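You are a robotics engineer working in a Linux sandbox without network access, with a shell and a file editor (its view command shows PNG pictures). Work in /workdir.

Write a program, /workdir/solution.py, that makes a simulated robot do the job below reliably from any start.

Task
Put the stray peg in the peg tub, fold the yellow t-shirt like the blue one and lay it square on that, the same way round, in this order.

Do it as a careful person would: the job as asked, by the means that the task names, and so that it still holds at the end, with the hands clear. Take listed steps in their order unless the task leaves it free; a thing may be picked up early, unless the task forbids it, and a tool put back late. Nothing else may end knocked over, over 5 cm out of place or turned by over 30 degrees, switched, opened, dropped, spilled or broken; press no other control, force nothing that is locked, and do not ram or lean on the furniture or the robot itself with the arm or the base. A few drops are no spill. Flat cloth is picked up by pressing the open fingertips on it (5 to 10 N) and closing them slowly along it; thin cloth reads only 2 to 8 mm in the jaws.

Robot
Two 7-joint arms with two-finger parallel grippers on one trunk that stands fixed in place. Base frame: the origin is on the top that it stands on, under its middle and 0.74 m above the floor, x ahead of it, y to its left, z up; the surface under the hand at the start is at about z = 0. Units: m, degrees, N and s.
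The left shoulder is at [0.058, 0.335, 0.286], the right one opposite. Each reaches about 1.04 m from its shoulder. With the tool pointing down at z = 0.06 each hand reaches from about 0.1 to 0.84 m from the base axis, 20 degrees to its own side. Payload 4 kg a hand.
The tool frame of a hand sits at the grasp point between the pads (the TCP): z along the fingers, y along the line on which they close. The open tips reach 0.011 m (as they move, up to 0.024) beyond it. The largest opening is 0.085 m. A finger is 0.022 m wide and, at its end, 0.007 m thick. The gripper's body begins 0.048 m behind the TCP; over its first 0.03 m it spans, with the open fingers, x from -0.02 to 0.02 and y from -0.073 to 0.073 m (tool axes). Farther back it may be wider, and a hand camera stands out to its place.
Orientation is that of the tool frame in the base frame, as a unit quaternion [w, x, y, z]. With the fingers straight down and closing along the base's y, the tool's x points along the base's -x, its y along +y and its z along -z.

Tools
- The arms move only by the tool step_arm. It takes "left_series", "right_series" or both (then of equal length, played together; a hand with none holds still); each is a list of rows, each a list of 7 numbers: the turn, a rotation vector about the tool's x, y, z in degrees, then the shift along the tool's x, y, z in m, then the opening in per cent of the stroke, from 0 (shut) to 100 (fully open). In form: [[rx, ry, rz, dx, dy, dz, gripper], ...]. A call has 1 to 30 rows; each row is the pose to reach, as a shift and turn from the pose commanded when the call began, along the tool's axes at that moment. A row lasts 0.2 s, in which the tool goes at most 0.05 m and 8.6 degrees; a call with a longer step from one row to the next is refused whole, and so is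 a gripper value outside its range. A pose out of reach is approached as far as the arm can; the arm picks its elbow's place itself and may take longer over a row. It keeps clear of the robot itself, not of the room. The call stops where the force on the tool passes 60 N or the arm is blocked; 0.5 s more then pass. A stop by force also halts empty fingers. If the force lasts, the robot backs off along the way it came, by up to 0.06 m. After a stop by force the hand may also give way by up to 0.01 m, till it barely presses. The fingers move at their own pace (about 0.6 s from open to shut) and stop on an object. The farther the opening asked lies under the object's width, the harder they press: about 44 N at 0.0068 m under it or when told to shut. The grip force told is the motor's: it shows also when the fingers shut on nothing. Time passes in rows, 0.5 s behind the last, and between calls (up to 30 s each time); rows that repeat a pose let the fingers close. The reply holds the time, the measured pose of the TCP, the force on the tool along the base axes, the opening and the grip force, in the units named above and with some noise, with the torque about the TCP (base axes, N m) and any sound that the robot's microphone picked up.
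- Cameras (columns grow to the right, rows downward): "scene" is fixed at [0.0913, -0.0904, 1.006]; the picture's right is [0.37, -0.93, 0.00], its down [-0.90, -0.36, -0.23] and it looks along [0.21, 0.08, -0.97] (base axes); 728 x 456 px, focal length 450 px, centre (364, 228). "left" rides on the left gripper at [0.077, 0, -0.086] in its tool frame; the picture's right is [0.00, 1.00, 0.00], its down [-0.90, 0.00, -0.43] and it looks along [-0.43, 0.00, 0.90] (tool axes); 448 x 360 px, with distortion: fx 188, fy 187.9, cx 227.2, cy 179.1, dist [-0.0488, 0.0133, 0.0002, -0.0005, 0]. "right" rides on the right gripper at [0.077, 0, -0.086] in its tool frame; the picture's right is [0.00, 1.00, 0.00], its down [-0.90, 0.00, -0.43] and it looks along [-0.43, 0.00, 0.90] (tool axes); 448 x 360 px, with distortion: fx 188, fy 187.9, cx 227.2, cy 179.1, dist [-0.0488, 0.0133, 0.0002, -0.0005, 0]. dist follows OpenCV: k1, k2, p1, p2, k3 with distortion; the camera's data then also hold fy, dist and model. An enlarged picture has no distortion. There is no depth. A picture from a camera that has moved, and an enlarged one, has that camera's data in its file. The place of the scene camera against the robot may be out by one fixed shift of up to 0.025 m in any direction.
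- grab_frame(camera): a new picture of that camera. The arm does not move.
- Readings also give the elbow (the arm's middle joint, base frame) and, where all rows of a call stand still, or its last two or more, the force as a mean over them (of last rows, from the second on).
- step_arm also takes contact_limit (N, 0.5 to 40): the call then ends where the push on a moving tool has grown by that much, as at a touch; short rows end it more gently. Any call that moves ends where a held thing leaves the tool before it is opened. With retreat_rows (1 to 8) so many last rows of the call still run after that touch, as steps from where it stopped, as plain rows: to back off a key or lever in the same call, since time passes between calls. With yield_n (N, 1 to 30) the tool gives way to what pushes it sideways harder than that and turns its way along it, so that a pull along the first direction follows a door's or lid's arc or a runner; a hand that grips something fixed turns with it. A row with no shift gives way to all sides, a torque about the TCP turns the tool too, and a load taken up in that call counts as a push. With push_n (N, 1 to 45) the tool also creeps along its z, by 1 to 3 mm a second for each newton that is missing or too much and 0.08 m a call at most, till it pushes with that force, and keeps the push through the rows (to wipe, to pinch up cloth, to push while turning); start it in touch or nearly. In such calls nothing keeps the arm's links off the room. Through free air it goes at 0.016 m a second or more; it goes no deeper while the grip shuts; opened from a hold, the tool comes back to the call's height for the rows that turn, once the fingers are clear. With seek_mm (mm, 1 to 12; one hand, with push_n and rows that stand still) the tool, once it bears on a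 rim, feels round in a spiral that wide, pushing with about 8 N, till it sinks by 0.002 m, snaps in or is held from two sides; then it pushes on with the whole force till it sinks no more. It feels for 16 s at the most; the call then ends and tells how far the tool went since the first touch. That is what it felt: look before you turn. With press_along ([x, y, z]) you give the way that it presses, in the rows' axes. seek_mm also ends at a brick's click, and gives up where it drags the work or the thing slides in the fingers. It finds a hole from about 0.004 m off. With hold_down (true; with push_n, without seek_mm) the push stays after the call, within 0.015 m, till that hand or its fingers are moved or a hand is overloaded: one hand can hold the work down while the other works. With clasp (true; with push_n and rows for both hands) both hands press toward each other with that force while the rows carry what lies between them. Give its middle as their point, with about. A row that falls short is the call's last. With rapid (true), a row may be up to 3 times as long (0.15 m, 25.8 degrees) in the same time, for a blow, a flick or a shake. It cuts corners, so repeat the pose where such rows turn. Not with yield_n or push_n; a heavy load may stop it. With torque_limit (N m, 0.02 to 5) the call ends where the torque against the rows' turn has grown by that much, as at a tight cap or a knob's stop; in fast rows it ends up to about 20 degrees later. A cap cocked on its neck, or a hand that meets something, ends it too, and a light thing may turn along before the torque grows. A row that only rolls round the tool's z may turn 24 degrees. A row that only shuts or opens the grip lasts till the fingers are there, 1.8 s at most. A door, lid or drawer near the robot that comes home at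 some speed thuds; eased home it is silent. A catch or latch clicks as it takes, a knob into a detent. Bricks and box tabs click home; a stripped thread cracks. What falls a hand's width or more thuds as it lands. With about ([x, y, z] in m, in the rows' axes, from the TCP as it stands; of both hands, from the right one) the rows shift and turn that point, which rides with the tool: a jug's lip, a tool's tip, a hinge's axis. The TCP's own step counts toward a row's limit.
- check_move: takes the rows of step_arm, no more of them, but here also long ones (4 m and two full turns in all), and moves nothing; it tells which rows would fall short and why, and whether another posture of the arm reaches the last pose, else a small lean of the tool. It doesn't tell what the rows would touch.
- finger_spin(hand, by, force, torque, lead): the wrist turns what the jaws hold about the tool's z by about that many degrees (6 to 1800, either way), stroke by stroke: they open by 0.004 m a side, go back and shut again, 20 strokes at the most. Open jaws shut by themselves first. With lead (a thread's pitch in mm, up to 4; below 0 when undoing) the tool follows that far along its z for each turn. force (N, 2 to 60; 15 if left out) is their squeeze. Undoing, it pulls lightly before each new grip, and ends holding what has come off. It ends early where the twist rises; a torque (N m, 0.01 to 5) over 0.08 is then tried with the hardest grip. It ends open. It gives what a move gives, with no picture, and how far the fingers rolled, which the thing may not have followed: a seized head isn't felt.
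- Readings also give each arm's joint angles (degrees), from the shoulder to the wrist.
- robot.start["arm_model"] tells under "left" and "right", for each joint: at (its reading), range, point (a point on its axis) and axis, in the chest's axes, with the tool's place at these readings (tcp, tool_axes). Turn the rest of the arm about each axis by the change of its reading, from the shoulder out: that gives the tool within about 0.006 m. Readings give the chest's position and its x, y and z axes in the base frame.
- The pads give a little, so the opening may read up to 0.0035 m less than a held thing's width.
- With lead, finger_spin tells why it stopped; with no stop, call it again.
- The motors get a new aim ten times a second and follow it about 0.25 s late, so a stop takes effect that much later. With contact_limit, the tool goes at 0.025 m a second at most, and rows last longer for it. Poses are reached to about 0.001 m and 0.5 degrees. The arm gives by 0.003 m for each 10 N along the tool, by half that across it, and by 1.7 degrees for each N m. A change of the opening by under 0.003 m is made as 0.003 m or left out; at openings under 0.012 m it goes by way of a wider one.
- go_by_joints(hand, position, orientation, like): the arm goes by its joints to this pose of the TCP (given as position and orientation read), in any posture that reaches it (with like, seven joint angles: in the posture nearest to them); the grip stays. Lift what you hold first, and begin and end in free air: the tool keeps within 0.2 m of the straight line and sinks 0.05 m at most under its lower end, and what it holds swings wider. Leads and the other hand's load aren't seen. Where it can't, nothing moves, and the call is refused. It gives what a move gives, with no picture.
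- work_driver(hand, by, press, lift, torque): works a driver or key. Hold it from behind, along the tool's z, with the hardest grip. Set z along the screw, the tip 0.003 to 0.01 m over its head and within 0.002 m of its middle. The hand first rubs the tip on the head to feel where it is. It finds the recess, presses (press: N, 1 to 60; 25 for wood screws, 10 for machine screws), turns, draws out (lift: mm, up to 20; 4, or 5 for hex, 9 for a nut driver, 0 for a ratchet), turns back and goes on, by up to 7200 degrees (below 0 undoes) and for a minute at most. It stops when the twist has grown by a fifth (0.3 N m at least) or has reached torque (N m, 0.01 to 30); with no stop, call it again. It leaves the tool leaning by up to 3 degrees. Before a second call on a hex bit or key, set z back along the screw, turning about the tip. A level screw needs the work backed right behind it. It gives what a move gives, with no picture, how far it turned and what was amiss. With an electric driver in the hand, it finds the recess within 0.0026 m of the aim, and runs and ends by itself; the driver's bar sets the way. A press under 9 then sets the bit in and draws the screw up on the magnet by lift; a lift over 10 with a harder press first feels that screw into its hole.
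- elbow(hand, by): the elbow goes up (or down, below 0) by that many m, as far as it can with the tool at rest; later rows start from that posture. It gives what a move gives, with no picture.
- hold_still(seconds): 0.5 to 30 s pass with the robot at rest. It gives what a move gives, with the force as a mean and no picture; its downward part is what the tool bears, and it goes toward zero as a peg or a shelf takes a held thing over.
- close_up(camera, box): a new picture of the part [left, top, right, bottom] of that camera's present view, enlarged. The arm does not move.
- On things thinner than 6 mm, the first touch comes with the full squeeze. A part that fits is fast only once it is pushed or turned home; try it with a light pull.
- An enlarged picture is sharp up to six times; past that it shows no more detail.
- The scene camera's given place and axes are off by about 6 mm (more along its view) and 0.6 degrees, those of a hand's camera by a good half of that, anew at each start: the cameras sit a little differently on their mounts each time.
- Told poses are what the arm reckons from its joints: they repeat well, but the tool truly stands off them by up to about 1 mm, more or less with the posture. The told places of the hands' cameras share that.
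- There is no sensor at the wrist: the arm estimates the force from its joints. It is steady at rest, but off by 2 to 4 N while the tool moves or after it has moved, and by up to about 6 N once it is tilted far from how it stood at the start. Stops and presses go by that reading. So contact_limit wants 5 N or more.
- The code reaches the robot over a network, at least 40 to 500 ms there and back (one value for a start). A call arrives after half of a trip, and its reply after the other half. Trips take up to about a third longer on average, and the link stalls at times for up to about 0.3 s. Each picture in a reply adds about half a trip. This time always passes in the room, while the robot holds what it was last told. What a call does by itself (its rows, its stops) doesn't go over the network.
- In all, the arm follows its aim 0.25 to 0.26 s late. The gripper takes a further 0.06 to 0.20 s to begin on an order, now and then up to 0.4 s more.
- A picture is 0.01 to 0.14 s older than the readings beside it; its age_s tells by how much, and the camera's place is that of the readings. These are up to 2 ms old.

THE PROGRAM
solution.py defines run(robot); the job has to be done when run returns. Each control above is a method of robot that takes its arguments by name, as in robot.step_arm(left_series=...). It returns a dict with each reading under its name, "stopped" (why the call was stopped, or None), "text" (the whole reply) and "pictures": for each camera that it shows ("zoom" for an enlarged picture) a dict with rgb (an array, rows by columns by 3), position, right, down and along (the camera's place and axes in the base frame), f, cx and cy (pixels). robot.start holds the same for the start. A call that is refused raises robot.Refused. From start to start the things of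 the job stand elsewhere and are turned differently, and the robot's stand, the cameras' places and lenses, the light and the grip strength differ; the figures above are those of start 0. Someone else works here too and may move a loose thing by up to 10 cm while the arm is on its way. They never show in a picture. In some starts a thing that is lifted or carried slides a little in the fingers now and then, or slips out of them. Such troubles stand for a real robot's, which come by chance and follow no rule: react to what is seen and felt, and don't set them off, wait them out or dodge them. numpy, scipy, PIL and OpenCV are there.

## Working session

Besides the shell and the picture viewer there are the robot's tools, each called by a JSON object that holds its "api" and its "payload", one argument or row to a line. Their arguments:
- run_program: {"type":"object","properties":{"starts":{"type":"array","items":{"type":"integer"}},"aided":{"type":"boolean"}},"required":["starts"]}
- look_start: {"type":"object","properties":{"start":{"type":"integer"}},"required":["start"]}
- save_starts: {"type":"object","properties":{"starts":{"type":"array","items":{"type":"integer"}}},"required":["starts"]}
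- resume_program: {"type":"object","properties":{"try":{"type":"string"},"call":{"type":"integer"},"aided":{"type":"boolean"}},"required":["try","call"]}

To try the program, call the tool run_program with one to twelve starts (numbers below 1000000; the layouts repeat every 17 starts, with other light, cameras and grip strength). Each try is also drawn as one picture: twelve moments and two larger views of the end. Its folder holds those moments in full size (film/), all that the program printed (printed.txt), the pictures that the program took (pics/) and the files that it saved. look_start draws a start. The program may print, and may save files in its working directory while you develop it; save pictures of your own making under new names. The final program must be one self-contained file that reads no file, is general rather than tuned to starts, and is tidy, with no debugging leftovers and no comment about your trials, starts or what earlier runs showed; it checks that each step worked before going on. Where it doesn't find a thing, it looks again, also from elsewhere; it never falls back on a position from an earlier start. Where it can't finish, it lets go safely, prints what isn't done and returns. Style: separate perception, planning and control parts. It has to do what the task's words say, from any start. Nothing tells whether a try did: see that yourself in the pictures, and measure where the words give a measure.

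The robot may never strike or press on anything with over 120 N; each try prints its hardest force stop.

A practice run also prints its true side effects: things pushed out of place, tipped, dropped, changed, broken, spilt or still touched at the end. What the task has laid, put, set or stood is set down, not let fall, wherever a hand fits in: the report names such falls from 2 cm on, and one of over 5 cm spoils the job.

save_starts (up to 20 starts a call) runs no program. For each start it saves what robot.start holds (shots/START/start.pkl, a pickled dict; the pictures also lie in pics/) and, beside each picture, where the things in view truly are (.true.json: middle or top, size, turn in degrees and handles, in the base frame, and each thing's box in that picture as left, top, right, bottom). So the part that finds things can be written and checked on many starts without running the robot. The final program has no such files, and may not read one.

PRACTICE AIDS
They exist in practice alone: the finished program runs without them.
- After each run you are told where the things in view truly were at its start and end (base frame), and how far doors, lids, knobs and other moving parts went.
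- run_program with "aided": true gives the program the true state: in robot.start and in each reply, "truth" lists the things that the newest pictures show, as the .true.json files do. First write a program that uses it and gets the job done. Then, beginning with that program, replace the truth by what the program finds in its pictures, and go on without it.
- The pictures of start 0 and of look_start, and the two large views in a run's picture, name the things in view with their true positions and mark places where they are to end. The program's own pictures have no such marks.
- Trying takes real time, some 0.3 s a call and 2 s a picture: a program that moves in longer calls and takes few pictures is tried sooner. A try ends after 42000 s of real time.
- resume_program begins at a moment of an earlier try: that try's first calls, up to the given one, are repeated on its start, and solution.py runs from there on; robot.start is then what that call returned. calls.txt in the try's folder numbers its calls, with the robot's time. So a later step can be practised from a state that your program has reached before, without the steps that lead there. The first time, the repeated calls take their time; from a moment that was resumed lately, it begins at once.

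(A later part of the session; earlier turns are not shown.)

```bash
cd /workdir && cat src/00_head.py src/10_camera.py src/11_relief.py
```

```text
"""Put the stray peg in its tub, then fold the yellow t-shirt like the blue one and lay it on that.

Parts: geometry, perception, planning, control, and the job itself. Units are metres and degrees,
in the robot's base frame.
"""
import itertools
from contextlib import suppress
from dataclasses import dataclass, replace
from functools import cached_property

import cv2
import numpy as np
from scipy import ndimage
from scipy.optimize import least_squares, minimize
from scipy.spatial.distance import cdist
from scipy.spatial.transform import Rotation


# ======================================================================================
# Geometry
# ======================================================================================

HANDS = ("left", "right")
OTHER = {"left": "right", "right": "left"}
OUTWARD = {"left": 1, "right": -1}
SHOULDER = {"left": np.array([0.06, 0.335, 0.286]), "right": np.array([0.06, -0.335, 0.286])}
STANDS = np.array([[0, 0, 0.048], [0.06, 0.335, 0.055], [0.06, -0.335, 0.055]])  # x, y and radius
UPPER_ARM, FOREARM, HAND_LENGTH = 0.421, 0.314, 0.31
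STROKE = 0.085


class Failure(Exception):
    """The job cannot go on."""


def vec(*values):
    return np.array(values, float)


def at(xy, z):
    return vec(xy[0], xy[1], z)


def length(v):
    return np.linalg.norm(v, axis=-1)


def unit(v):
    return np.asarray(v, float) / np.maximum(length(v), 1e-9)[..., None]


def wrap(angle):
    return (angle + 180) % 360 - 180


def bearing(v):
    return float(np.degrees(np.arctan2(v[1], v[0])))


def heading(angle):
    return vec(np.cos(np.radians(angle)), np.sin(np.radians(angle)))


def left_of(v):
    return vec(-v[1], v[0])


def excess(x):
    return np.maximum(x, 0)


def from_robot(points):
    """Distance of places on the table from the robot's stands."""
    return (length(points[..., None, :] - STANDS[:, :2]) - STANDS[:, 2]).min(-1)


@dataclass
class Frame:
    """A place on the table with a direction; local coordinates are (ahead, to the left)."""
    origin: np.ndarray
    angle: float

    @property
    def axes(self):
        return np.array([heading(self.angle), heading(self.angle + 90)])

    def world(self, local):
        return self.origin + np.asarray(local) @ self.axes

    def local(self, world):
        return (np.asarray(world) - self.origin) @ self.axes.T

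    def shifted(self, ahead):
        return replace(self, origin=self.world((ahead, 0)))


@dataclass
class Box(Frame):
    """A rectangular thing on the table; size is (along its direction, across it)."""
    size: np.ndarray
    top: float = 0.0

    def distance(self, points):
        """Distance of points from the outline, below zero inside."""
        d = np.abs(self.local(points)) - self.size / 2
        return length(excess(d)) + np.minimum(d.max(-1), 0)


def same_place(a, b):
    return length(a.origin - b.origin) < 0.012 and abs(wrap(2 * (a.angle - b.angle))) < 20


@dataclass
class Pose:
    """A hand's pose. p is the place of the fingertips with the height of the TCP; side is the bearing
    of the hand's camera; lean is the tilt of the fingers, as a vector toward where their tips point."""
    p: np.ndarray
    side: float
    lean: np.ndarray
    gap: float

    @property
    def rotation(self):
        return tilt(self.lean) * Rotation.from_euler("xz", [180, self.side], degrees=True)

    @property
    def tcp(self):
        return self.p - tip_offset(self.lean)

    def toward(self, other, t):
        return Pose(self.p + (other.p - self.p) * t, self.side + (other.side - self.side) * t,
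                    self.lean + (other.lean - self.lean) * t, other.gap)


def tilt(lean):
    return Rotation.from_rotvec(lean @ vec([0, -1, 0], [1, 0, 0]), degrees=True)


def finger_axis(lean):
    angle = np.radians(length(lean))[..., None]
    return np.concatenate([np.radians(lean) * np.sinc(angle / np.pi), -np.cos(angle)], -1)


def tip_offset(lean):
    return finger_axis(lean) * (0.02, 0.02, 0)


def arm_points(hand, p, lean):
    """Elbow and wrist of an arm that holds its elbow high."""
    wrist = p - tip_offset(lean) - HAND_LENGTH * finger_axis(lean)
    span = length(wrist - SHOULDER[hand])[..., None]
    along = (wrist - SHOULDER[hand]) / span
    cosine = np.clip((UPPER_ARM ** 2 + span ** 2 - FOREARM ** 2) / (2 * UPPER_ARM * span), -1, 1)
    up = unit(vec(0, 0, 1) - along[..., 2:] * along)
    return SHOULDER[hand] + UPPER_ARM * (cosine * along + np.sqrt(1 - cosine ** 2) * up), wrist


def arm_strain(hand, p, lean):
    """Zero where the arm reaches the pose with ease, else a measure of how far it is from that."""
    elbow, wrist = arm_points(hand, p, lean)
    span = length(wrist - SHOULDER[hand])
    bend = np.degrees(np.arccos(np.clip((unit(wrist - elbow) * finger_axis(lean)).sum(-1), -1, 1)))
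    cramped = excess(0.28 - span) + excess(span - 0.715) + excess(-0.08 - elbow[..., 0])
    if hand == "right":
        cramped = cramped + excess(np.minimum(-0.365, p[..., 1] - 0.02) - elbow[..., 1])
    return 200 * cramped + excess(bend - 106) + excess(22 - bend)


LEANS = np.array([v for v in itertools.product(np.arange(-72.0, 73, 2), repeat=2) if np.hypot(*v) <= 72])


def easy_lean(hand, p, wish=(0, 0)):
    """The lean nearest to the wish with which the arm reaches p."""
    wish = np.array(wish, float)
    if arm_strain(hand, p, wish) == 0:
        return wish
    return LEANS[np.argmin(20 * arm_strain(hand, p, LEANS) + length(LEANS - wish))]


def neutral_side(hand, p, lean):
    """The side in the middle of the wrist's range of roll."""
    out = p - tip_offset(lean) - HAND_LENGTH * finger_axis(lean) - SHOULDER[hand]
    return np.degrees(np.arctan2(out[..., 1], out[..., 0]))


# ======================================================================================
# Perception: cameras
# ======================================================================================

@dataclass
class View:
    """A picture of a hand's camera; axes holds the picture's right, down and along."""
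    hand: str
    rgb: np.ndarray
    position: np.ndarray
    axes: np.ndarray
    focal: np.ndarray
    centre: np.ndarray
    distortion: np.ndarray

    @classmethod
    def of(cls, hand, picture):
        axes = np.array([picture[k] for k in ("right", "down", "along")], float)
        return cls(hand, np.asarray(picture["rgb"]), np.array(picture["position"], float), axes,
                   vec(picture["f"], picture.get("fy", picture["f"])), vec(picture["cx"], picture["cy"]),
                   np.array(picture.get("dist", np.zeros(5)), float))

    def balanced(self, gains):
        return replace(self, rgb=np.minimum(self.rgb * gains, 255).astype("f4"))

    def corrected(self, mounting):
        """The view once its camera's mounting error (a shift and a turn) is allowed for."""
        error = mounting[self.hand]
        return replace(self, position=self.position + error[:3] @ self.axes,
                       axes=Rotation.from_rotvec(error[3:], degrees=True).as_matrix() @ self.axes)

    def project(self, points):
        q = (points - self.position) @ self.axes.T
        xy = q[..., :2] / np.maximum(q[..., 2:], 1e-3)
        if self.distortion.any():
            k1, k2, p1, p2, k3 = self.distortion
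            r = np.minimum((xy * xy).sum(-1, keepdims=True), 4)
            xy = xy * (1 + r * (k1 + r * (k2 + r * k3)) + 2 * (xy @ vec(p2, p1))[..., None]) + r * vec(p2, p1)
        return xy * self.focal + self.centre

    def sample(self, image, points):
        """What the image, or a map made of it, holds where the points show."""
        return cv2.remap(image, self.project(points).astype("f4"), None, cv2.INTER_CUBIC)

    def shows(self, points):
        """Which points lie in the picture and above the part of it that the fingers hide."""
        pixel, q = self.project(points), (points - self.position) @ self.axes.T
        inside = (pixel > 1).all(-1) & (pixel < vec(*self.rgb.shape[1::-1]) - 2).all(-1)
        return inside & (q[..., 1] < 0.13 * q[..., 2])


@dataclass
class Grid:
    """A raster over the table, seen from above with x up and y to the left."""
    corner: np.ndarray
    shape: tuple
    cell: float

    @classmethod
    def over(cls, low, high, cell):
        return cls(np.array(high, float), tuple(np.ceil(np.subtract(high, low) / cell).astype(int)), cell)

    def place(self, index):
        return self.corner - self.cell * np.asarray(index, float)

    def index(self, xy):
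        return (self.corner - np.asarray(xy)) / self.cell

    @cached_property
    def cells(self):
        return self.place(np.moveaxis(np.indices(self.shape), 0, -1))

    def points(self, z=0.0):
        return np.dstack([self.cells, np.full(self.shape, z)])

    def read(self, image, xy):
        index = np.moveaxis(self.index(xy), -1, 0)
        return ndimage.map_coordinates(image.astype("f4", copy=False), index, order=1, mode="nearest")


def log_grey(rgb):
    return np.log(rgb.astype("f4") @ np.array([0.5, 0.4, 0.1], "f4") + 10)


def blur(image, sigma):
    return cv2.GaussianBlur(np.asarray(image, "f4"), (0, 0), sigma)


def spots(view, grid, z):
    """Distinctive spots of a view: their rays in the camera's axes, rough places and descriptors."""
    points = grid.points(z)
    grey = view.sample(log_grey(view.rgb), points)
    colours = Colours(np.clip(view.sample(view.rgb, points), 0, 255))
    seen = morph(view.shows(points), cv2.MORPH_ERODE, 7) & morph(~colours.grey, cv2.MORPH_OPEN, 2)
    detail = blur(grey, 0.8) - blur(grey, 8)
    detail = np.clip(128 + 45 * detail / np.sqrt(blur(detail ** 2, 10) + 0.04 ** 2), 0, 255)
    found, descriptors = cv2.SIFT_create(contrastThreshold=0.03).detectAndCompute(detail.astype("u1"), seen.astype("u1"))
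    if len(found) < 2:
        return None
    places = grid.place([k.pt[::-1] for k in found])
    rays = unit(np.c_[places, np.full(len(places), z)] - view.position) @ view.axes.T
    return rays, places, descriptors


def calibrate(views, grid):
    """Both cameras' mounting errors: those with which rays to the same spots meet best."""
    found = [spots(v, grid, 0.02) for v in views]
    pairs = []
    for i, j in itertools.combinations([k for k, f in enumerate(found) if f], 2):
        (rays_i, places_i, marks_i), (rays_j, places_j, marks_j) = found[i], found[j]
        if length(views[i].position - views[j].position) < 0.05:
            continue
        near = (length(places_i[:, None] - places_j) < 0.05).astype("u1")
        matches = [m for m in cv2.BFMatcher().knnMatch(marks_i, marks_j, 2, mask=near) if len(m) == 2]
        good = [a for a, b in matches if a.distance < min(0.75 * b.distance, 260)]
        if len(good) >= 5:
            pairs.append((i, j, rays_i[[m.queryIdx for m in good]], rays_j[[m.trainIdx for m in good]]))
    spread = vec(0.0035, 0.0035, 0.0045, 0.3, 0.3, 0.3)

    def mounting(x):
        return dict(zip(HANDS, x.reshape(2, 6) * spread))

    def misses(x):
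        fixed = [v.corrected(mounting(x)) for v in views]
        return np.concatenate([[]] + [unit(np.cross(a @ fixed[i].axes, b @ fixed[j].axes))
                                      @ (fixed[i].position - fixed[j].position) for i, j, a, b in pairs])

    x = np.zeros(12)
    for scale in np.geomspace(0.012, 0.001, 18):
        weights = 1 / (1 + (misses(x) / scale) ** 2) / (0.0015 + scale / 2)
        x = least_squares(lambda y: np.r_[weights * misses(y), y], x, method="lm").x
    log('calib', [(i, j, len(a)) for i, j, a, b in pairs], np.round(x, 1), 'inl', (abs(misses(x)) < .0015).sum(), len(misses(x)), np.median(abs(misses(x))))  # DBG
    return mounting(x)


# ======================================================================================
# Perception: the table from above
# ======================================================================================

TABLE_GREY = vec(130, 124, 104)
STEP = 0.003  # between the points of an outline


class Colours:
    """Sorts the pixels of a balanced picture by what they may show. Shade makes all colours
    browner; the bare table round a pixel tells by how much."""

    def __init__(self, rgb):
        self.rgb = blur(rgb, 0.7) + 4
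        r, g, b = np.moveaxis(self.rgb, -1, 0)
        self.warm, self.deep = np.log(r / g), np.log(g / b)
        self.vivid = self.deep + (g - b) / 100
        yellowish = (self.warm > 0.08 * self.deep) & (self.warm < 0.28 + 0.11 * self.deep) & (r > 42)
        greyish = (np.abs(self.warm - 0.22 * self.deep) < 0.14) & (g > 45)
        cloth = self.vivid[yellowish & (self.vivid > 1.3) & (r > 110)]
        least = min(1.5, 0.15 + 0.6 * np.median(cloth)) if len(cloth) > 500 else 1.5
        least = least - 0.2 * np.clip((r - 140) / 40, 0, 1)
        bare = morph(greyish & (self.vivid < least), cv2.MORPH_ERODE, 3)
        table = (blur(self.rgb * bare[..., None], 15) + 1e-3 * TABLE_GREY) / (blur(bare, 15)[..., None] + 1e-3)
        brown = excess(np.log(table[..., 1] / table[..., 2]) - 0.45)
        self.yellow = yellowish & (self.vivid > least + 0.8 * brown)
        self.red = self.warm > 0.42 + 0.3 * self.deep
        self.blue = (self.warm < np.minimum(0.6 * brown - 0.15, -0.03)) & (self.deep < 0.8 * brown + 0.15)
        self.bluish = (r < 0.55 * table[..., 0]) & (b * table[..., 0] > 1.25 * r * table[..., 2])
        self.grey = greyish & (self.deep < 0.9) & ~self.yellow


def disc(radius):
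    size = 2 * int(round(radius)) + 1
    return cv2.getStructuringElement(cv2.MORPH_ELLIPSE, (size, size))


def morph(mask, operation, radius):
    return cv2.morphologyEx(mask.astype("u1"), operation, disc(radius)) > 0


def blobs(mask, least=1):
    """The connected parts of a mask with at least so many cells, largest first."""
    _, labels, stats, _ = cv2.connectedComponentsWithStats(mask.astype("u1"))
    sizes = stats[:, cv2.CC_STAT_AREA]
    return [labels == k for k in np.argsort(-sizes) if k and sizes[k] >= least]


def largest(mask):
    parts = blobs(mask)
    return parts[0] if parts else np.zeros_like(mask)


def enclosing_box(grid, mask, top=0.0):
    """The smallest box round a mask, directed along its longer side."""
    middle, size, angle = cv2.minAreaRect(np.argwhere(mask).astype("f4"))
    size = (np.array(size) + 1) * grid.cell
    return Box(grid.place(middle), angle + 90 * (size[1] > size[0]), np.sort(size)[::-1], top)


@dataclass
class Plate:
    """What a camera sees from one place (eye), drawn as if all of it lay on the table."""
    grid: Grid
    rgb: np.ndarray
    seen: np.ndarray
    eye: np.ndarray

    @classmethod
    def of(cls, views, grid):
        """Join views from one place; close-ups count for more than the whole picture."""
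        points = grid.points()
        total, weights = np.zeros(points.shape, "f4"), np.zeros(grid.shape, "f4")
        for view in views:
            pixel = length(view.position - points.mean((0, 1))) / view.focal[0]
            sharp = blur(view.rgb, max(0.3, 0.45 * grid.cell / pixel))
            inside = cv2.distanceTransform(view.shows(points).astype("u1"), cv2.DIST_L2, 3)
            weight = np.minimum(inside, 5) * (view.focal[0] / 200) ** 6
            total += weight[..., None] * view.sample(sharp, points)
            weights += weight
        return cls(grid, np.clip(total / np.maximum(weights, 1e-6)[..., None], 0, 255), weights > 0, views[0].position)

    def lifted(self, image, grid, z):
        """An image of this plate drawn on another grid, as if all of it lay at the height z."""
        stretch = np.asarray(self.eye[2] / (self.eye[2] - z))[..., None]
        index = self.grid.index(self.eye[:2] + (grid.cells - self.eye[:2]) * stretch)
        return cv2.remap(np.asarray(image, "f4"), index[..., ::-1].astype("f4"), None, cv2.INTER_LINEAR)


@dataclass
class Relief:
    """Where a cloth lies, how high it is there, and how it looks from straight above."""
    grid: Grid
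    mask: np.ndarray
    height: np.ndarray
    rgb: np.ndarray

    @property
    def area(self):
        return self.mask.sum() * self.grid.cell ** 2

    @property
    def points(self):
        return self.grid.cells[self.mask]

    @cached_property
    def outline(self):
        """Evenly spaced points along the edge, counter-clockwise."""
        contours, _ = cv2.findContours(self.mask.astype("u1"), cv2.RETR_EXTERNAL, cv2.CHAIN_APPROX_NONE)
        edge = self.grid.place(max(contours, key=len)[:, 0, ::-1])
        edge = ndimage.gaussian_filter1d(edge, 1.5, axis=0, mode="wrap")
        edge = np.vstack([edge, edge[:1]])
        run = np.r_[0, np.cumsum(length(np.diff(edge, axis=0)))]
        return np.stack([np.interp(np.arange(0, run[-1], STEP), run, e) for e in edge.T], -1)


def smoothed_costs(costs, step, jump):
    """Sum the costs of the levels along rows and columns, with penalties for changing level."""
    total = np.zeros_like(costs)
    for axis, way in itertools.product((1, 2), (1, -1)):
        run = np.zeros_like(np.moveaxis(costs, axis, 0)[0])
        for cost, out in zip(np.moveaxis(costs, axis, 0)[::way], np.moveaxis(total, axis, 0)[::way]):
            run -= run.min(0)
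            best = np.minimum(run, jump)
            best[1:] = np.minimum(best[1:], run[:-1] + step)
            best[:-1] = np.minimum(best[:-1], run[1:] + step)
            run = cost + best
            out += run
    return total


def weave(plate, mask):
    """The fine pattern of the cloth in the mask, as far as it changes from left to right."""
    inner = morph(mask, cv2.MORPH_ERODE, 1).astype("f4")

    def mean(image, across, along):
        total, weight = (cv2.GaussianBlur(i, (0, 0), across, sigmaY=along) for i in (image * inner, inner))
        return total / (weight + 1e-4)

    grey = log_grey(plate.rgb)
    detail = (mean(grey, 0.7, 0.7) - mean(grey, 2.5, 0.7)) * inner
    return detail / np.sqrt(mean(detail ** 2, 2, 2) + 1e-6)


def relief_of(plates, masks, lowest, highest):
    """Measure a cloth that shows in the masks of two plates, by matching its weave level by level;
    None if too little of it shows."""
    base = plates[0].grid
    places = base.cells[masks[0] & masks[1]]
    if len(places) < 1000:
        return None
    grid = Grid.over(places.min(0) - 0.03, places.max(0) + 0.03, base.cell)
    layers = [np.dstack([weave(p, m), m]) for p, m in zip(plates, masks)]
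    levels = np.arange(lowest, highest, 0.002)
    costs = np.empty((len(levels), *grid.shape), "f4")
    for k, z in enumerate(levels):
        a, b = (p.lifted(layer, grid, z) for p, layer in zip(plates, layers))
        costs[k] = 0.15 * np.maximum(a[..., 1], b[..., 1]) - blur(a[..., 0] * b[..., 0], 1.8)
    costs = smoothed_costs(costs, 0.3, 3.5)
    best = costs.argmin(0).clip(1, len(levels) - 2)
    below, here, above = (np.take_along_axis(costs, best[None] + k, 0)[0] for k in (-1, 0, 1))
    height = levels[best] + 0.002 * np.clip(0.5 * (below - above) / (below - 2 * here + above + 1e-6), -1, 1)
    height = cv2.medianBlur(height.astype("f4"), 5)
    mask = np.logical_and(*(p.lifted(m, grid, height) > 0.5 for p, m in zip(plates, masks)))
    mask = ndimage.binary_fill_holes(largest(morph(mask, cv2.MORPH_OPEN, 2)))
    relief = Relief(grid, mask, height, sum(p.lifted(p.rgb, grid, height) for p in plates) / 2)
    return relief if relief.area > 0.006 else None


def lowest_plane(relief):
    """The plane (slopes in x and y, and height at the origin) on which a spread cloth seems to lie."""
    inner = morph(relief.mask, cv2.MORPH_ERODE, 4)
    places, heights = relief.grid.cells[inner][::20], relief.height[inner][::20] - 0.004
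    middle = places.mean(0)

    def misfit(plane):
        above = heights - (places - middle) @ plane[:2] - plane[2]
        return np.where(above > 0, 0.12 * above, -0.88 * above).mean() + 0.2 * plane[:2] @ plane[:2] + 4 * plane[2] ** 2

    plane = minimize(misfit, np.zeros(3), method="Powell").x
    return np.r_[plane[:2], plane[2] - middle @ plane[:2]]


def rescaled(grid, error, eye):
    """The grid that is right for things whose heights, seen from eye, were measured too high by error."""
    scale = eye[2] / (eye[2] - error)
    return Grid(eye[:2] + (grid.corner - eye[:2]) * scale, grid.shape, grid.cell * scale)


def levelled(relief, floor, eye):
    """The relief with what is left of the cameras' errors taken out, so that the floor lies at z = 0."""
    error = relief.grid.cells @ floor[:2] + floor[2]
    return replace(relief, grid=rescaled(relief.grid, error[relief.mask].mean(), eye), height=relief.height - error)


def shirt_mask(plate):
    """Where the yellow shirt shows, its print included."""
    colours, cell = Colours(plate.rgb), plate.grid.cell
    shirt = largest(morph(colours.yellow & plate.seen, cv2.MORPH_OPEN, 0.003 / cell))
    for patch in blobs(colours.red & morph(shirt, cv2.MORPH_CLOSE, 0.03 / cell), 10):
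        blurred, rim = (morph(patch, cv2.MORPH_DILATE, reach / cell) for reach in (0.005, 0.01))
        if shirt[rim & ~blurred].mean() > 0.45 and patch.sum() * cell ** 2 < 0.0048:
            shirt |= blurred
    shirt |= (colours.rgb[..., 0] > 160) & morph(shirt, cv2.MORPH_CLOSE, 0.016 / cell)
    return ndimage.binary_fill_holes(morph(shirt, cv2.MORPH_CLOSE, 0.003 / cell))
```

```bash
cd /workdir && cat src/12_things.py src/31_eyes.py src/40_job.py
```

```text
def colour_gains(plates):
    """Factors for red, green and blue that give the table its usual grey in a camera's pictures."""
    table = np.concatenate([p.rgb[largest(Colours(p.rgb).grey & p.seen)] for p in plates])
    return TABLE_GREY / np.median(table, 0) if len(table) > 1000 else np.ones(3)


def table_top(plates):
    """The part of the table that the plates show, as a box; its edges run along the base's axes."""
    grid = plates[0].grid
    top = largest(sum(morph(Colours(p.rgb).grey & p.seen, cv2.MORPH_OPEN, 0.012 / grid.cell) for p in plates) > 0)
    x, y = np.where(top, np.moveaxis(grid.cells, -1, 0), np.nan)
    columns, rows = top.any(0), top.any(1)
    low = vec(-0.1, np.median(np.nanmin(y[rows], 1)))
    high = vec(np.median(np.nanmax(x[:, columns], 0)), np.percentile(np.nanmax(y[rows], 1), 75))
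    return Box((low + high) / 2, 0.0, high - low)


def find_box(plate, table, colour, top, sides):
    """The largest thing of a colour that shows whole and whose sides lie in the given range."""
    grid = plate.grid
    mask = plate.lifted(getattr(Colours(plate.rgb), colour), grid, top) > 0.5
    seen = morph(plate.lifted(plate.seen, grid, top) > 0.5, cv2.MORPH_ERODE, 2)
    mask = morph(mask & (table.distance(grid.cells) < 0.02), cv2.MORPH_CLOSE, 0.004 / grid.cell)
    for part in blobs(morph(ndimage.binary_fill_holes(mask), cv2.MORPH_OPEN, 0.008 / grid.cell), 20):
        box = enclosing_box(grid, part, top)
        fills = part.sum() * grid.cell ** 2 > 0.72 * box.size.prod()
        if fills and seen[part].all() and sides[0] < box.size[1] and box.size[0] < sides[1]:
            return box
    return None


def find_tub(plate, table):
    return find_box(plate, table, "red", 0.04, (0.07, 0.2))


def find_tub_below(plate, known):
    """The tub seen from close above, where the fingers may hide a part of it, or None."""
    grid = plate.grid
    red = plate.lifted(Colours(plate.rgb).red & plate.seen, grid, known.top) > 0.5
    red = largest(morph(ndimage.binary_fill_holes(morph(red, cv2.MORPH_CLOSE, 8)), cv2.MORPH_OPEN, 6))
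    if red.sum() * grid.cell ** 2 < 0.55 * known.size.prod():
        return None
    box = enclosing_box(grid, red, known.top)
    hidden = morph(plate.lifted(plate.seen, grid, known.top) < 0.5, cv2.MORPH_DILATE, 4) & red
    options = []
    for angle in (box.angle, box.angle + 90):
        frame = Frame(box.origin, angle)
        extent = np.ptp(frame.local(grid.cells[red]), axis=0)
        toward = frame.local(grid.cells[hidden]).mean(0) if hidden.any() else np.zeros(2)
        missing = (known.size - extent) * (np.abs(toward) > 0.25 * extent)
        misfit = np.abs(known.size - extent - excess(missing)).max() + 0.1 * excess(missing).sum()
        options.append((misfit, angle, frame.world(np.sign(toward) * excess(missing) / 2)))
    misfit, angle, origin = min(options, key=lambda option: option[0])
    return Box(origin, angle, known.size, known.top) if misfit < 0.022 else None


def find_pile(plate, table):
    """The pile with its rounded edges, which show too dark to be blue; or None."""
    face = find_box(plate, table, "blue", 0.04, (0.15, 0.32))
    return face and replace(face, size=face.size + 0.012)


def slim_things(grid, mask, allowed):
    """The peg-shaped parts of a mask that lie wholly where they are allowed to, each with its box."""
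    mask = morph(morph(mask, cv2.MORPH_CLOSE, 0.003 / grid.cell), cv2.MORPH_OPEN, 0.003 / grid.cell)
    for part in blobs(mask, 0.0005 / grid.cell ** 2):
        box = enclosing_box(grid, part, 0.01)
        fills = part.sum() * grid.cell ** 2 > 0.6 * box.size.prod()
        if fills and allowed[part].all() and 0.055 < box.size[0] < 0.1 and 0.008 < box.size[1] < 0.032:
            yield part, replace(box, angle=bearing(np.linalg.eigh(np.cov(grid.cells[part].T))[1][:, 1]))


def find_peg(plate, table):
    """The wooden peg where it lies on the bare table, or None. Its tone sets it off, also in shade."""
    grid, colours = plate.grid, Colours(plate.lifted(plate.rgb, plate.grid, 0.007))
    tone = colours.warm - 0.2 * colours.deep
    bare = (colours.grey & plate.seen).astype("f4")
    tone = tone - blur(tone * bare, 0.025 / grid.cell) / (blur(bare, 0.025 / grid.cell) + 1e-4)
    allowed = morph(plate.seen, cv2.MORPH_ERODE, 0.008 / grid.cell) & (table.distance(grid.cells) < 0)
    allowed &= from_robot(grid.cells) > 0.005
    coloured = (colours.yellow & (colours.vivid > 2.2)) | colours.red | colours.blue
    coloured = morph(morph(coloured, cv2.MORPH_OPEN, 0.005 / grid.cell), cv2.MORPH_DILATE, 0.003 / grid.cell)
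    plain = (colours.grey | (np.abs(tone) < 0.08)) & ~coloured
    best, peg = 0.1, None
    for least in (0.07, 0.1, 0.13):
        for part, box in slim_things(grid, (tone > least) & ~coloured, allowed):
            rim = np.abs(box.distance(grid.cells) - 0.009) < 0.003
            merit = (min(0.2, np.median(tone[part])) - 0.3 * (1 - plain[rim].mean()) - 0.05 * (1 - colours.grey[rim].mean())
                     - 5 * excess(box.size[1] - 0.02) - 2 * abs(box.size[0] - 0.072))
            log('   cand', least, box.origin.round(3), box.size.round(3), np.median(tone[part]).round(2), plain[rim].mean().round(2), colours.grey[rim].mean().round(2), merit.round(2))  # DBG
            if merit > best:
                best, peg = merit, box
    return peg


def peg_in_tub(plate, tub):
    """Whether a peg-sized bar lies in the tub that is more yellow than the red floor on both its sides."""
    grid = plate.grid
    r, g, b = np.moveaxis(plate.rgb, -1, 0)
    hue = blur(plate.lifted((g - b) / np.maximum(r - b, 25) * plate.seen, grid, 0.012), 0.003 / grid.cell)
    middles = grid.cells[::2, ::2][tub.distance(grid.cells[::2, ::2]) < -0.008]
    pattern = np.array(list(itertools.product(np.linspace(-0.024, 0.024, 5), (0, -0.015, 0.015))))
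    contrast = 0.0
    for angle in range(0, 180, 10):
        hues = grid.read(hue, middles[:, None] + Frame(vec(0, 0), angle).world(pattern)).reshape(-1, 5, 3)
        contrast = np.max(np.sort(hues[..., 0] - hues[..., 1:].max(-1))[:, 1], initial=contrast)
    log('  peg in tub %.2f' % contrast)  # DBG
    return contrast > 0.09


def pile_mask(plate):
    """Where the blue shirt shows, also where shade or sheen takes most of its colour."""
    colours = Colours(plate.rgb)
    blue = largest(morph(colours.blue & plate.seen, cv2.MORPH_CLOSE, 2))
    blue |= colours.bluish & plate.seen & morph(blue, cv2.MORPH_DILATE, 0.025 / plate.grid.cell)
    return ndimage.binary_fill_holes(largest(morph(blue, cv2.MORPH_OPEN, 2)))


def measure_pile(plates, floor):
    """The top shirt of the pile as a box directed from its collar to its fold, or None."""
    masks = [pile_mask(p) for p in plates]
    relief = relief_of(plates, masks, -0.015, 0.09)
    if relief is None:
        return None
    top = float(np.median(relief.height[relief.mask]))
    grid = relief.grid
    face = largest(np.logical_and(*(p.lifted(m, grid, top - 0.004) > 0.5 for p, m in zip(plates, masks))))
    error = floor @ (0.35, 0.1, 1)
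    grid = rescaled(grid, error, (plates[0].eye + plates[1].eye) / 2)
    box = enclosing_box(grid, face, top - error + 0.005)
    box.size += 0.009  # its rounded edges
    along, across = box.local(grid.cells[face]).T
    middle = np.abs(across) < 0.02
    if along[middle].max() < -along[middle].min():
        box = replace(box, angle=wrap(box.angle + 180))
    whole = all(morph(p.seen, cv2.MORPH_ERODE, 3)[m].all() for p, m in zip(plates, masks))
    return box if whole and 0.15 < box.size[1] and box.size[0] < 0.32 else None


class Eyes:
    """Takes pictures with the hands' cameras and corrects them."""

    def __init__(self, robot):
        self.robot = robot
        self.mounting = {h: np.zeros(6) for h in HANDS}
        self.gains = {h: np.ones(3) for h in HANDS}

    def adjusted(self, view):
        return view.corrected(self.mounting).balanced(self.gains[view.hand])

    def whole(self, hand):
        return View.of(hand, self.robot.grab_frame(camera=hand)["pictures"][hand])

    def close_ups(self, whole, points, zoom=2.4):
        """Enlarged pictures that together show the points."""
        size = vec(*whole.rgb.shape[1::-1])
        pixels = whole.project(points)
        low, high = np.clip([pixels.min(0) - 6, pixels.max(0) + 6], 0, size)
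        counts = np.clip(np.ceil((high - low) * zoom / size), 1, 2).astype(int)
        tile = np.maximum((high - low) / counts + 8, size / 5)
        views = []
        for index in np.ndindex(*counts):
            corner = np.clip(low + (high - low) * (np.array(index) + 0.5) / counts - tile / 2, 0, size - tile)
            box = [int(v) for v in (*corner, *(corner + tile))]
            views.append(View.of(whole.hand, self.robot.close_up(camera=whole.hand, box=box)["pictures"]["zoom"]))
        return views

    def plate(self, views, grid):
        return Plate.of([self.adjusted(v) for v in views], grid)


# ======================================================================================
# The job
# ======================================================================================

WHOLE_TABLE = Grid.over((0.0, -0.8), (0.8, 0.9), 0.003)
MOST_HOLDS = 60  # at spreading the shirt, in all
STRICTNESS = (0.85, 0.9, 0.95, 1.0, 1.0, 1.1)  # the largest fault that is let pass in each go at folding it
WISHES = ((0.06, 0), (0.14, -8), (0.02, 10))  # the y and the direction at which it is best laid, go by go


class Job:
    def __init__(self, robot):
        self.arms, self.eyes = Arms(robot), Eyes(robot)
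        self.start_views = [View.of(h, robot.start["pictures"][h]) for h in HANDS]
        self.layout = None
        self.shirt_zone = around((0.4, 0.1), 0.22)
        self.floor = np.zeros(3)
        self.laid = Laid()
        self.wish = WISHES[0]
        self.missed = []
        self.holds = 0

    # ---- looking ---------------------------------------------------------------------

    def rise(self):
        """Take hands that are near the table up, and away from the robot."""
        low = [h for h, aim in self.arms.aim.items() if aim.p[2] < 0.15]
        if low:
            self.arms.travel({h: [To(p=vec(max(aim.p[0], 0.2), aim.p[1], 0.17), wish=aim.lean)]
                              for h, aim in self.arms.aim.items() if h in low})

    def watch(self, zone):
        """Hold both cameras side by side, facing a zone of the table; returns their whole views."""
        self.rise()
        ways = {h: [To(p=q.p, side=q.side, wish=q.lean), To(gap=q.gap, rows=2)] for h, q in viewpoints(zone).items()}
        for _ in range(3):
            arrived = self.arms.travel(ways)
            for hand in HANDS:
                self.arms.straighten(hand)
            if arrived:
                break
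        return [self.eyes.whole(h) for h in HANDS]

    def shirt_close_ups(self, view, zoom=2.4):
        shirt = WHOLE_TABLE.points()[shirt_mask(self.eyes.plate([view], WHOLE_TABLE))]
        return self.eyes.close_ups(view, shirt, zoom) if len(shirt) else []

    def survey(self):
        """Calibrate the cameras, and find the table's edges, the tub and the pile."""
        arms, eyes = self.arms, self.eyes
        arms.move({h: [To(p=vec(0.4, 0.1 + 0.19 * OUTWARD[h], 0.42), side=90 * np.sign(arms.aim[h].side),
                          gap=STROKE), To()] for h in HANDS}, fast=True)
        views = [eyes.whole(h) for h in HANDS]
        close = [c for v in views for c in self.shirt_close_ups(v, 1)]
        views += self.watch(around((0.47, 0.1), 0.22))
        close += [c for v in views[2:] for c in self.shirt_close_ups(v, 1)]
        views += self.start_views
        dump('calib', (views, close))  # DBG
        eyes.gains = {h: colour_gains([eyes.plate([v], WHOLE_TABLE) for v in views if v.hand == h]) for h in HANDS}
        eyes.mounting = calibrate([v.balanced(eyes.gains[v.hand]) for v in views + close],
                                  Grid.over((0.1, -0.35), (0.66, 0.65), 0.0015))
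        plates = [eyes.plate([v], WHOLE_TABLE) for v in views]
        self.layout = Layout(table_top(plates), None, None)
        self.note_things(plates)
        for spot in ((0.35, 0.0), (0.35, 0.3), (0.5, 0.0), (0.5, 0.3)):
            if self.layout.tub is None or self.layout.pile is None:
                self.note_things([eyes.plate([v], WHOLE_TABLE) for v in self.watch(around(spot, 0.22))])
        if self.layout.tub is None or self.layout.pile is None:
            raise Failure("the tub or the pile was not found")
        log('layout', self.layout)  # DBG

    def note_things(self, plates):
        """Bring the places of the tub and the pile up to date, each from the best view of it."""
        for name, find in (("tub", find_tub), ("pile", find_pile)):
            known = getattr(self.layout, name)
            found = [(length(box.origin - p.eye[:2]), k, box) for k, p in enumerate(plates)
                     for box in [find(p, self.layout.table)]
                     if box is not None and (known is None or (box.size > known.size - 0.012).all())]
            if found and (known is None or not same_place(known, min(found)[2])):
                setattr(self.layout, name, min(found)[2])

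    def plate_near(self, hand, spot, reach=0.16):
        """A fine top view round a spot, from where the hand is."""
        grid = Grid.over(spot - reach, spot + reach, 0.001)
        return self.eyes.plate([self.eyes.whole(hand)], grid)

    # ---- the peg ---------------------------------------------------------------------

    def search_peg(self):
        """The peg's box where it lies about, or None."""
        fine = Grid.over((0.0, -0.6), (0.7, 0.7), 0.0015)
        for spot in ((0.25, 0.0), (0.45, 0.0), (0.25, 0.3)):
            views = self.watch(around(spot, 0.2))
            self.note_things([self.eyes.plate([v], WHOLE_TABLE) for v in views])
            for view in views[::-1]:
                below = np.array([(x, view.position[1] + y, 0) for x in (0.04, 0.66) for y in (-0.35, 0.2)])
                peg = find_peg(self.eyes.plate([view] + self.eyes.close_ups(view, below, 1.6), fine), self.layout.table)
                if peg is not None:
                    return peg
        return None

    def handiest(self, hand, p, closing, gap):
        """The easier of the two poses at p in which a hand closes along a bearing."""
        side = self.arms.aim[hand].side
        ways = grasp_poses(self.layout, hand, p, closing, gap)
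        return min(ways, key=lambda way: way[0] + abs(way[1].side - side) / 500)[1]

    def pick_peg(self, hand, peg):
        """Go over the peg, aim anew till it lies where it was seen, and take it; tell if it is held."""
        arms = self.arms
        for _ in range(4):
            grasp = self.handiest(hand, at(peg.origin, 0.026), peg.angle + 90, 0.034)
            log('peg', peg, grasp, awkwardness(self.layout, hand, grasp))  # DBG
            over = grasp.p - 0.135 * finger_axis(grasp.lean)
            arms.travel({hand: [To(p=over, side=grasp.side, wish=grasp.lean, gap=0.05), To()],
                         OTHER[hand]: [to(ASIDE[OTHER[hand]])]})
            aimed, peg = peg, find_peg(self.plate_near(hand, peg.origin), self.layout.table)
            if peg is None:
                return False
            if same_place(peg, aimed):
                break
        else:
            return False
        slant = abs(finger_axis(grasp.lean)[:2] @ heading(peg.angle + 90))
        place = at(peg.origin, 0.026 + slant * grasp.gap / 4)
        side = grasp.side + wrap(2 * (peg.angle - grasp.side)) / 2
        return arms.move({hand: [To(p=place - 0.05 * finger_axis(grasp.lean), side=side, lean=grasp.lean, gap=grasp.gap, rows=3),
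                                 To(p=place, lean=grasp.lean, rows=3), To(gap=0, rows=4)]}) and self.holds_peg(hand)

    def holds_peg(self, hand):
        return 0.005 < self.arms.gap(hand) < 0.025

    def set_peg_in_tub(self, hand):
        """Carry the held peg, level as it lay, over the tub's middle and lower it till it touches."""
        arms = self.arms
        grasp, tub = arms.aim[hand], self.layout.tub
        height = grasp.p[2]
        if not arms.move({hand: [To(p=at(grasp.p, 0.11), wish=grasp.lean)]}):
            return
        for _ in range(4):
            side = self.handiest(hand, at(tub.origin, height), tub.angle + 90, 0.0).side
            lean = easy_lean(hand, at(tub.origin, height), Frame(vec(0, 0), side - grasp.side).world(grasp.lean))
            if not arms.move({hand: [To(p=at(tub.origin, 0.13), side=side, wish=lean), To()]}):
                return
            aimed, tub = tub, find_tub_below(self.plate_near(hand, tub.origin, 0.22), tub)
            log('tub', tub)  # DBG
            if tub is None:
                tub = self.look_for_tub(hand, aimed)
            elif same_place(tub, aimed):
                break
        self.layout.tub = tub
        if self.holds_peg(hand) and arms.move({hand: [To(p=at(tub.origin, height + 0.016), lean=lean)]}):
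            arms.move({hand: [To(p=at(tub.origin, height - 0.002), lean=lean, rows=4)]}, contact_limit=6)
            arms.move({hand: [To(p=arms.aim[hand].p + vec(0, 0, 0.001), lean=lean, gap=0.028, rows=3),
                              To(p=at(tub.origin, 0.1), lean=lean), To(p=at(tub.origin, 0.22), wish=lean)]})

    def look_for_tub(self, hand, tub):
        """Look from higher up for a tub that is no longer where it was."""
        self.arms.move({hand: [To(p=at(tub.origin, 0.36)), To()]})
        return find_tub(self.eyes.plate([self.eyes.whole(hand)], WHOLE_TABLE), self.layout.table) or tub

    def peg_is_stowed(self, hand):
        """Look into the tub from close above."""
        tub = self.layout.tub
        if length(self.arms.position(hand)[:2] - tub.origin) > 0.03:
            self.arms.travel({hand: [To(p=at(tub.origin, 0.22)), To()], OTHER[hand]: [to(ASIDE[OTHER[hand]])]})
        return peg_in_tub(self.plate_near(hand, tub.origin), tub)

    def stow_peg(self):
        for _ in range(6):
            peg, tub = self.search_peg(), self.layout.tub
            hand = "right" if (peg or tub).origin[1] + tub.origin[1] < 0.3 else "left"
            held = peg is not None and self.pick_peg(hand, peg)
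            if held:
                self.set_peg_in_tub(hand)
            self.let_go(hand)
            if (held or peg is None) and self.peg_is_stowed(hand):
                return
        raise Failure("the peg could not be put in the tub")

    def recheck_peg(self):
        """Make sure that the cloth has not swept the peg out of the tub."""
        if not self.peg_is_stowed("right" if self.layout.tub.origin[1] < 0.15 else "left"):
            self.stow_peg()

    def let_go(self, hand):
        """Open a hand, having first lowered to the table whatever it still holds."""
        aim = self.arms.aim[hand]
        if aim.gap == 0:
            if self.arms.gap(hand) > 0.0008 and aim.p[2] > 0.035:
                self.arms.move({hand: [To(p=at(aim.p, 0.08), wish=aim.lean)]})
                self.arms.move({hand: [To(p=at(aim.p, 0.028), wish=aim.lean)]}, contact_limit=6)
            self.arms.move({hand: [To(gap=0.028, rows=3)]})
```

```bash
cd /workdir && cat runs/046_start121/log.txt | cut -c1-220 | head -40; cat dev/mkpile.py; cat dev/env.py; cat runs/046_start131/log.txt | cut -c1-200 | tail -20
```

```text
  [3.8 3s] | l [0.4  0.29 0.42] s-90 l[0. 0.] d[-0. -0.  0.] g85.3 F[-0.4, 0.0, -0.7] e0.34 | r [ 0.4   -0.089  0.42 ] s90 l[0. 0.] d[-0.  1. -1.] g85.3 F[-0.5, 0.1, -0.3] e-0.25
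  [9.4 9s] | l [0.42 0.25 0.5 ] s0 l[6. 0.] d[ 0. -0.  0.] g85.3 F[0.6, 1.6, -0.9] e0.31 | r [ 0.4  -0.05  0.5 ] s0 l[8. 0.] d[-0. -0.  0.] g85.3 F[-2.3, 0.2, -0.6] e-0.22
  straighten left [42.9, 5.1, 34.4, 66.5, -2.2, 103.4, -9.3] [14.4, 5.2, 1.2, 65.6, 1.1, 103.4, -12.8]
  [12.2 10s] | l [0.42 0.25 0.5 ] s0 l[6. 0.] d[-0. -0.  0.] g85.3 F[1.0, 0.0, -1.0] e0.33
  straighten right [66.9, 17.0, 38.8, 53.6, -6.6, 106.1, -32.1] [43.0, 15.9, -0.9, 52.5, 6.2, 106.0, -41.7]
  [15.1 12s] | r [ 0.4  -0.05  0.5 ] s0 l[8. 0.] d[-0. -0.  0.] g85.3 F[-2.1, -0.1, -1.6] e-0.26
calib [(0, 2, 112), (0, 3, 36), (0, 4, 81), (0, 5, 19), (0, 8, 67), (1, 2, 16), (1, 3, 18), (1, 4, 9), (1, 5, 22), (2, 3, 32), (2, 4, 54), (2, 5, 22), (2, 6, 44), (3, 4, 24), (3, 5, 20), (4, 5, 11), (4, 6, 49), (4, 8, 27
layout Layout(table=Box(origin=array([0.2405, 0.123 ]), angle=0.0, size=array([0.681, 1.194]), top=0.0), tub=Box(origin=array([ 0.45145023, -0.19166052]), angle=np.float64(109.6538257598877), size=array([0.13477659, 0.09
  [22.6 27s] | l [0.279 0.21  0.46 ] s0 l[-2.  0.] d[-1.  0.  1.] g85.3 F[0.4, -1.9, 1.0] e0.35 | r [ 0.28 -0.09  0.46] s0 l[-2.  0.] d[-0. -0. -1.] g85.3 F[-0.5, 0.4, -1.2] e-0.32
   cand 0.07 [ 0.156 -0.114] [0.075 0.019] 0.1 1.0 1.0 0.1
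   cand 0.07 [ 0.155 -0.114] [0.076 0.023] 0.2 1.0 1.0 0.18
   cand 0.1 [ 0.155 -0.114] [0.075 0.022] 0.2 1.0 1.0 0.19
   cand 0.13 [ 0.155 -0.114] [0.073 0.02 ] 0.2 1.0 1.0 0.2
peg Box(origin=array([ 0.15470033, -0.11361707]), angle=128.47760887376467, size=array([0.07317531, 0.02012571]), top=0.01) Pose(p=array([ 0.15470033, -0.11361707,  0.026     ]), side=np.float64(-51.52239112623532), lean
  [30.2 35s] | r [ 0.141 -0.086  0.157] s-52 l[  6. -12.] d[ 0. -0. -0.] g50.5 F[-0.3, 0.7, -2.2] e-0.22 | l [0.419 0.5   0.42 ] s0 l[0. 0.] d[-1.  0. -0.] g85.3 F[0.8, 0.3, -0.1] e0.35
  [34.3 39s] | l [0.28 0.21 0.46] s0 l[-2.  0.] d[-0. -0.  0.] g85.3 F[0.9, 0.3, -0.8] e0.35 | r [ 0.28  -0.09   0.459] s0 l[-2.  0.] d[ 0. -0. -1.] g85.3 F[-1.3, 0.1, -1.8] e-0.31
   cand 0.07 [ 0.156 -0.114] [0.075 0.019] 0.11 1.0 1.0 0.1
peg Box(origin=array([ 0.15568443, -0.11397128]), angle=129.61515051244473, size=array([0.07467308, 0.01897704]), top=0.01) Pose(p=array([ 0.15568443, -0.11397128,  0.026     ]), side=np.float64(-50.38484948755523), lean
  [40.1 44s] | r [ 0.137 -0.086  0.157] s-50 l[  8. -12.] d[ 0. -0. -0.] g50.5 F[0.8, 1.8, -0.3] e-0.22 | l [0.42 0.5  0.42] s0 l[0. 0.] d[-0.  0. -0.] g85.3 F[0.6, -0.7, -0.2] e0.35
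  [44.3 47s] | l [0.28 0.21 0.46] s0 l[-2.  0.] d[ 0.  0. -0.] g85.3 F[1.2, -0.1, 0.1] e0.35 | r [ 0.28 -0.09  0.46] s0 l[-2.  0.] d[-0. -0.  0.] g85.3 F[-0.6, -0.4, -1.9] e-0.32
   cand 0.07 [ 0.155 -0.114] [0.076 0.023] 0.2 1.0 1.0 0.17
   cand 0.1 [ 0.155 -0.114] [0.075 0.022] 0.2 1.0 1.0 0.19
   cand 0.13 [ 0.155 -0.114] [0.074 0.021] 0.21 1.0 1.0 0.19
peg Box(origin=array([ 0.15480489, -0.11400616]), angle=128.45946858012823, size=array([0.07388654, 0.02070937]), top=0.01) Pose(p=array([ 0.15480489, -0.11400616,  0.026     ]), side=np.float64(-51.540531419871726), lea
  [51.7 55s] | r [ 0.141 -0.087  0.157] s-52 l[  6. -12.] d[-0. -1. -1.] g49.9 F[-2.1, 0.4, 0.1] e-0.22 | l [0.42 0.5  0.42] s0 l[0. 0.] d[-0.  0. -0.] g85.3 F[-0.2, -0.4, 0.2] e0.35
  [55.8 59s] | l [0.28 0.21 0.46] s0 l[-2.  0.] d[-0.  0.  0.] g85.3 F[0.6, -0.1, -0.6] e0.35 | r [ 0.28 -0.09  0.46] s0 l[-2.  0.] d[-0. -0. -0.] g85.3 F[-1.4, -0.6, -2.0] e-0.32
   cand 0.07 [ 0.156 -0.114] [0.074 0.019] 0.11 1.0 1.0 0.1
   cand 0.1 [ 0.156 -0.114] [0.071 0.017] 0.11 1.0 1.0 0.11
peg Box(origin=array([ 0.15618852, -0.11442621]), angle=128.78214275852415, size=array([0.07140815, 0.01686443]), top=0.01) Pose(p=array([ 0.15618852, -0.11442621,  0.026     ]), side=np.float64(-51.21785724147581), lean
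  [61.8 65s] | r [ 0.138 -0.087  0.157] s-51 l[  8. -12.] d[-0. -1.  0.] g50.5 F[0.5, 1.0, 0.1] e-0.22 | l [0.42 0.5  0.42] s0 l[0. 0.] d[-0.  0.  0.] g85.3 F[0.8, 0.0, -1.1] e0.35
  [65.8 68s] | l [0.28  0.211 0.46 ] s0 l[-2.  0.] d[-0.  1.  0.] g85.3 F[0.3, 0.8, -0.3] e0.35 | r [ 0.28 -0.09  0.46] s0 l[-2.  0.] d[-0.  0. -0.] g85.3 F[-0.4, 0.4, -0.8] e-0.31
   cand 0.07 [ 0.156 -0.114] [0.075 0.019] 0.12 1.0 1.0 0.11
   cand 0.1 [ 0.156 -0.115] [0.071 0.018] 0.13 1.0 1.0 0.12
peg Box(origin=array([ 0.15604103, -0.11454916]), angle=129.0917525354224, size=array([0.07140813, 0.01763265]), top=0.01) Pose(p=array([ 0.15604103, -0.11454916,  0.026     ]), side=np.float64(-50.908247464577585), lean
  [71.7 73s] | r [ 0.137 -0.087  0.156] s-51 l[  8. -12.] d[-0. -1. -0.] g49.9 F[-0.4, 0.8, -0.9] e-0.22 | l [0.419 0.501 0.42 ] s0 l[0. 0.] d[-1.  1.  0.] g85.3 F[0.9, 0.1, 0.0] e0.35
  [75.9 76s] | l [0.28 0.21 0.46] s0 l[-2.  0.] d[-0.  0.  0.] g85.3 F[0.2, 0.1, -0.6] e0.35 | r [ 0.28 -0.09  0.46] s0 l[-2.  0.] d[-0.  0. -0.] g85.3 F[-1.0, 0.9, -2.4] e-0.31
   cand 0.07 [ 0.156 -0.114] [0.075 0.019] 0.12 1.0 1.0 0.11
   cand 0.1 [ 0.156 -0.114] [0.072 0.017] 0.12 1.0 1.0 0.12
peg Box(origin=array([ 0.15565985, -0.11424182]), angle=129.26427374600726, size=array([0.07236841, 0.01744059]), top=0.01) Pose(p=array([ 0.15565985, -0.11424182,  0.026     ]), side=np.float64(-50.73572625399278), lean
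  [81.9 82s] | r [ 0.137 -0.086  0.156] s-51 l[  8. -12.] d[ 0. -0. -0.] g49.9 F[-0.7, 1.5, -0.1] e-0.22 | l [0.419 0.5   0.42 ] s0 l[0. 0.] d[-1.  0.  0.] g85.3 F[0.6, -0.8, -0.5] e0.35
from env import *
import re
VERB[0]=False
out=[]
def view(f,h):
    j=json.load(open(f[:-4]+'.json')); j['rgb']=cv2.imread(f)[...,::-1].copy(); return View.of(h,j)
for d in sorted(glob.glob('/workdir/runs/0[3-9]*_start*')):
    if not os.path.exists(d+'/log.txt'): continue
    txt=open(d+'/log.txt').read()
    if 'PILE' not in txt or 'RESUME' in txt: continue
    k=int(re.findall(r'LOOK (\d+)',txt[:txt.index('PILE')])[-1])
    try: L=load(d+'/look%02d.pkl'%k)
    except Exception as e: continue
    if 'mounting' not in L: continue
    t=L['truth'].get('folded blue t-shirt')
    if not t: continue
    fs=sorted(glob.glob(d+'/pics/*.png'),key=lambda f:int(os.path.basename(f).split('_')[0])); n=[f.split('_')[-1][:-4] for f in fs]
    for i in range(len(fs)-4):
        if n[i:i+4]==['left','right','zoom','zoom'] and n[i+4]!='zoom':
            z=view(fs[i+2],'left'); c=z.project(at(t['centre'],.04))/vec(*z.rgb.shape[1::-1])
            if np.abs(c-.5).max()<.1 and i>40:
                out.append(dict(name=d[-12:],views=[[view(fs[i+j],h).__dict__ for j in (m,m+2)] for m,h in enumerate(HANDS)],truth=t,**{k:L[k] for k in('mounting','gains','floor')})); break
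pickle.dump(out,open('piles.pkl','wb')); print([o['name'] for o in out])
import glob,sys,os,pickle,json
sys.path.insert(0,'/workdir/dev')
from viz import sheet
exec(compile(''.join(open(_f).read() for _f in sorted(glob.glob('/workdir/src/[0-9]*.py'))),'/workdir/solution.py','exec'))
np.set_printoptions(precision=3,suppress=True,linewidth=200)
VERB=[True]
def log(*a):
    if VERB[0]: print(*a)
def dump(*a): pass
def bgr(i): return np.ascontiguousarray(i[:,:,::-1])
def draw(R,hm=0.05,size=None,scale=1.0,span=0.56):
    """colour and height side by side, centred, fixed span; returns images and a point mapper"""
    c=(R.points.min(0)+R.points.max(0))/2; g=Grid.over(c-span/2,c+span/2,span/(size or 374))
    idx=R.grid.index(g.cells)[...,::-1].astype('f4')
    m=cv2.remap(R.mask.astype('u1'),idx,None,cv2.INTER_NEAREST)>0
    a=cv2.remap(R.rgb.astype('f4'),idx,None,cv2.INTER_LINEAR); a=np.where(m[...,None],a,a*0.45)
    h=cv2.remap(R.height.astype('f4'),idx,None,cv2.INTER_LINEAR)
    b=cv2.applyColorMap(np.clip((h+0.003)/hm*255,0,255).astype('u1'),cv2.COLORMAP_TURBO)*m[...,None]
    px=lambda p:tuple(int(round(x)) for x in g.index(np.array(p)[:2])[::-1])
    return bgr(np.clip(a,0,255).astype('u1')),b.astype('u1'),px
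def unplain(o):
    if isinstance(o,dict) and o.get('__c')=='Hold': o.setdefault('sleeves',{}); o.setdefault('sides',{})
    if isinstance(o,dict) and '__c' in o: return globals()[o['__c']](**{k:unplain(v) for k,v in o.items() if k!='__c'})
    if isinstance(o,dict): return {k:unplain(v) for k,v in o.items()}
    if isinstance(o,list): return [unplain(v) for v in o]
    return o
def load(p): return unplain(pickle.load(open(p,'rb')))
def show(f): return ' '.join('%s=%.1f' % (k[:3], v) for k, v in f.items())
  [53.7 59s] | l [0.32 0.25 0.52] s0 l[8. 0.] d[-0. -0.  0.] g85.2 F[1.1, -0.7, 0.8] e0.34 | r [ 0.3  -0.05  0.5 ] s0 l[10.  0.] d[-0.  0.  0.] g85.2 F[0.6, 0.1, -4.0] e-0.31
RESULT Not done: fold the yellow t-shirt and lay it on the blue one (the yellow shirt was not found).
Traceback (most recent call last):
  File "solution.py", line 2183, in run
    step()
    ~~~~^^
  File "solution.py", line 2166, in stack_shirt
    if self.fold_and_stack(allowed + 0.15) and max(self.faults_on_pile().values()) < allowed:
       ~~~~~~~~~~~~~~~~~~~^^^^^^^^^^^^^^^^
  File "solution.py", line 2136, in fold_and_stack
    seen = self.spread()
  File "solution.py", line 2071, in spread
    seen = self.look_at_shirt()
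  File "solution.py", line 1919, in look_at_shirt
    raise Failure("the yellow shirt was not found")
<run_path>.Failure: the yellow shirt was not found

  [54.9 61s] | l [0.32 0.25 0.52] s0 l[8. 0.] d[-0. -0.  0.] g85.2 F[1.2, -0.7, 0.8] e0.34 | r [ 0.3  -0.05  0.5 ] s0 l[10.  0.] d[-0.  0.  0.] g85.2 F[0.7, 0.1, -4.0] e-0.31
TRUTH {'name': 'yellow t-shirt', 'centre': [0.424, 0.049, 0.022], 'corners': [[0.353, 0.119, 0.01], [0.4, -0.064, 0.02], [0.518, -0.038, 0.015], [0.516, 0.112, 0.002]], 'top_z': 0.07, 'own_corners': [
done
```

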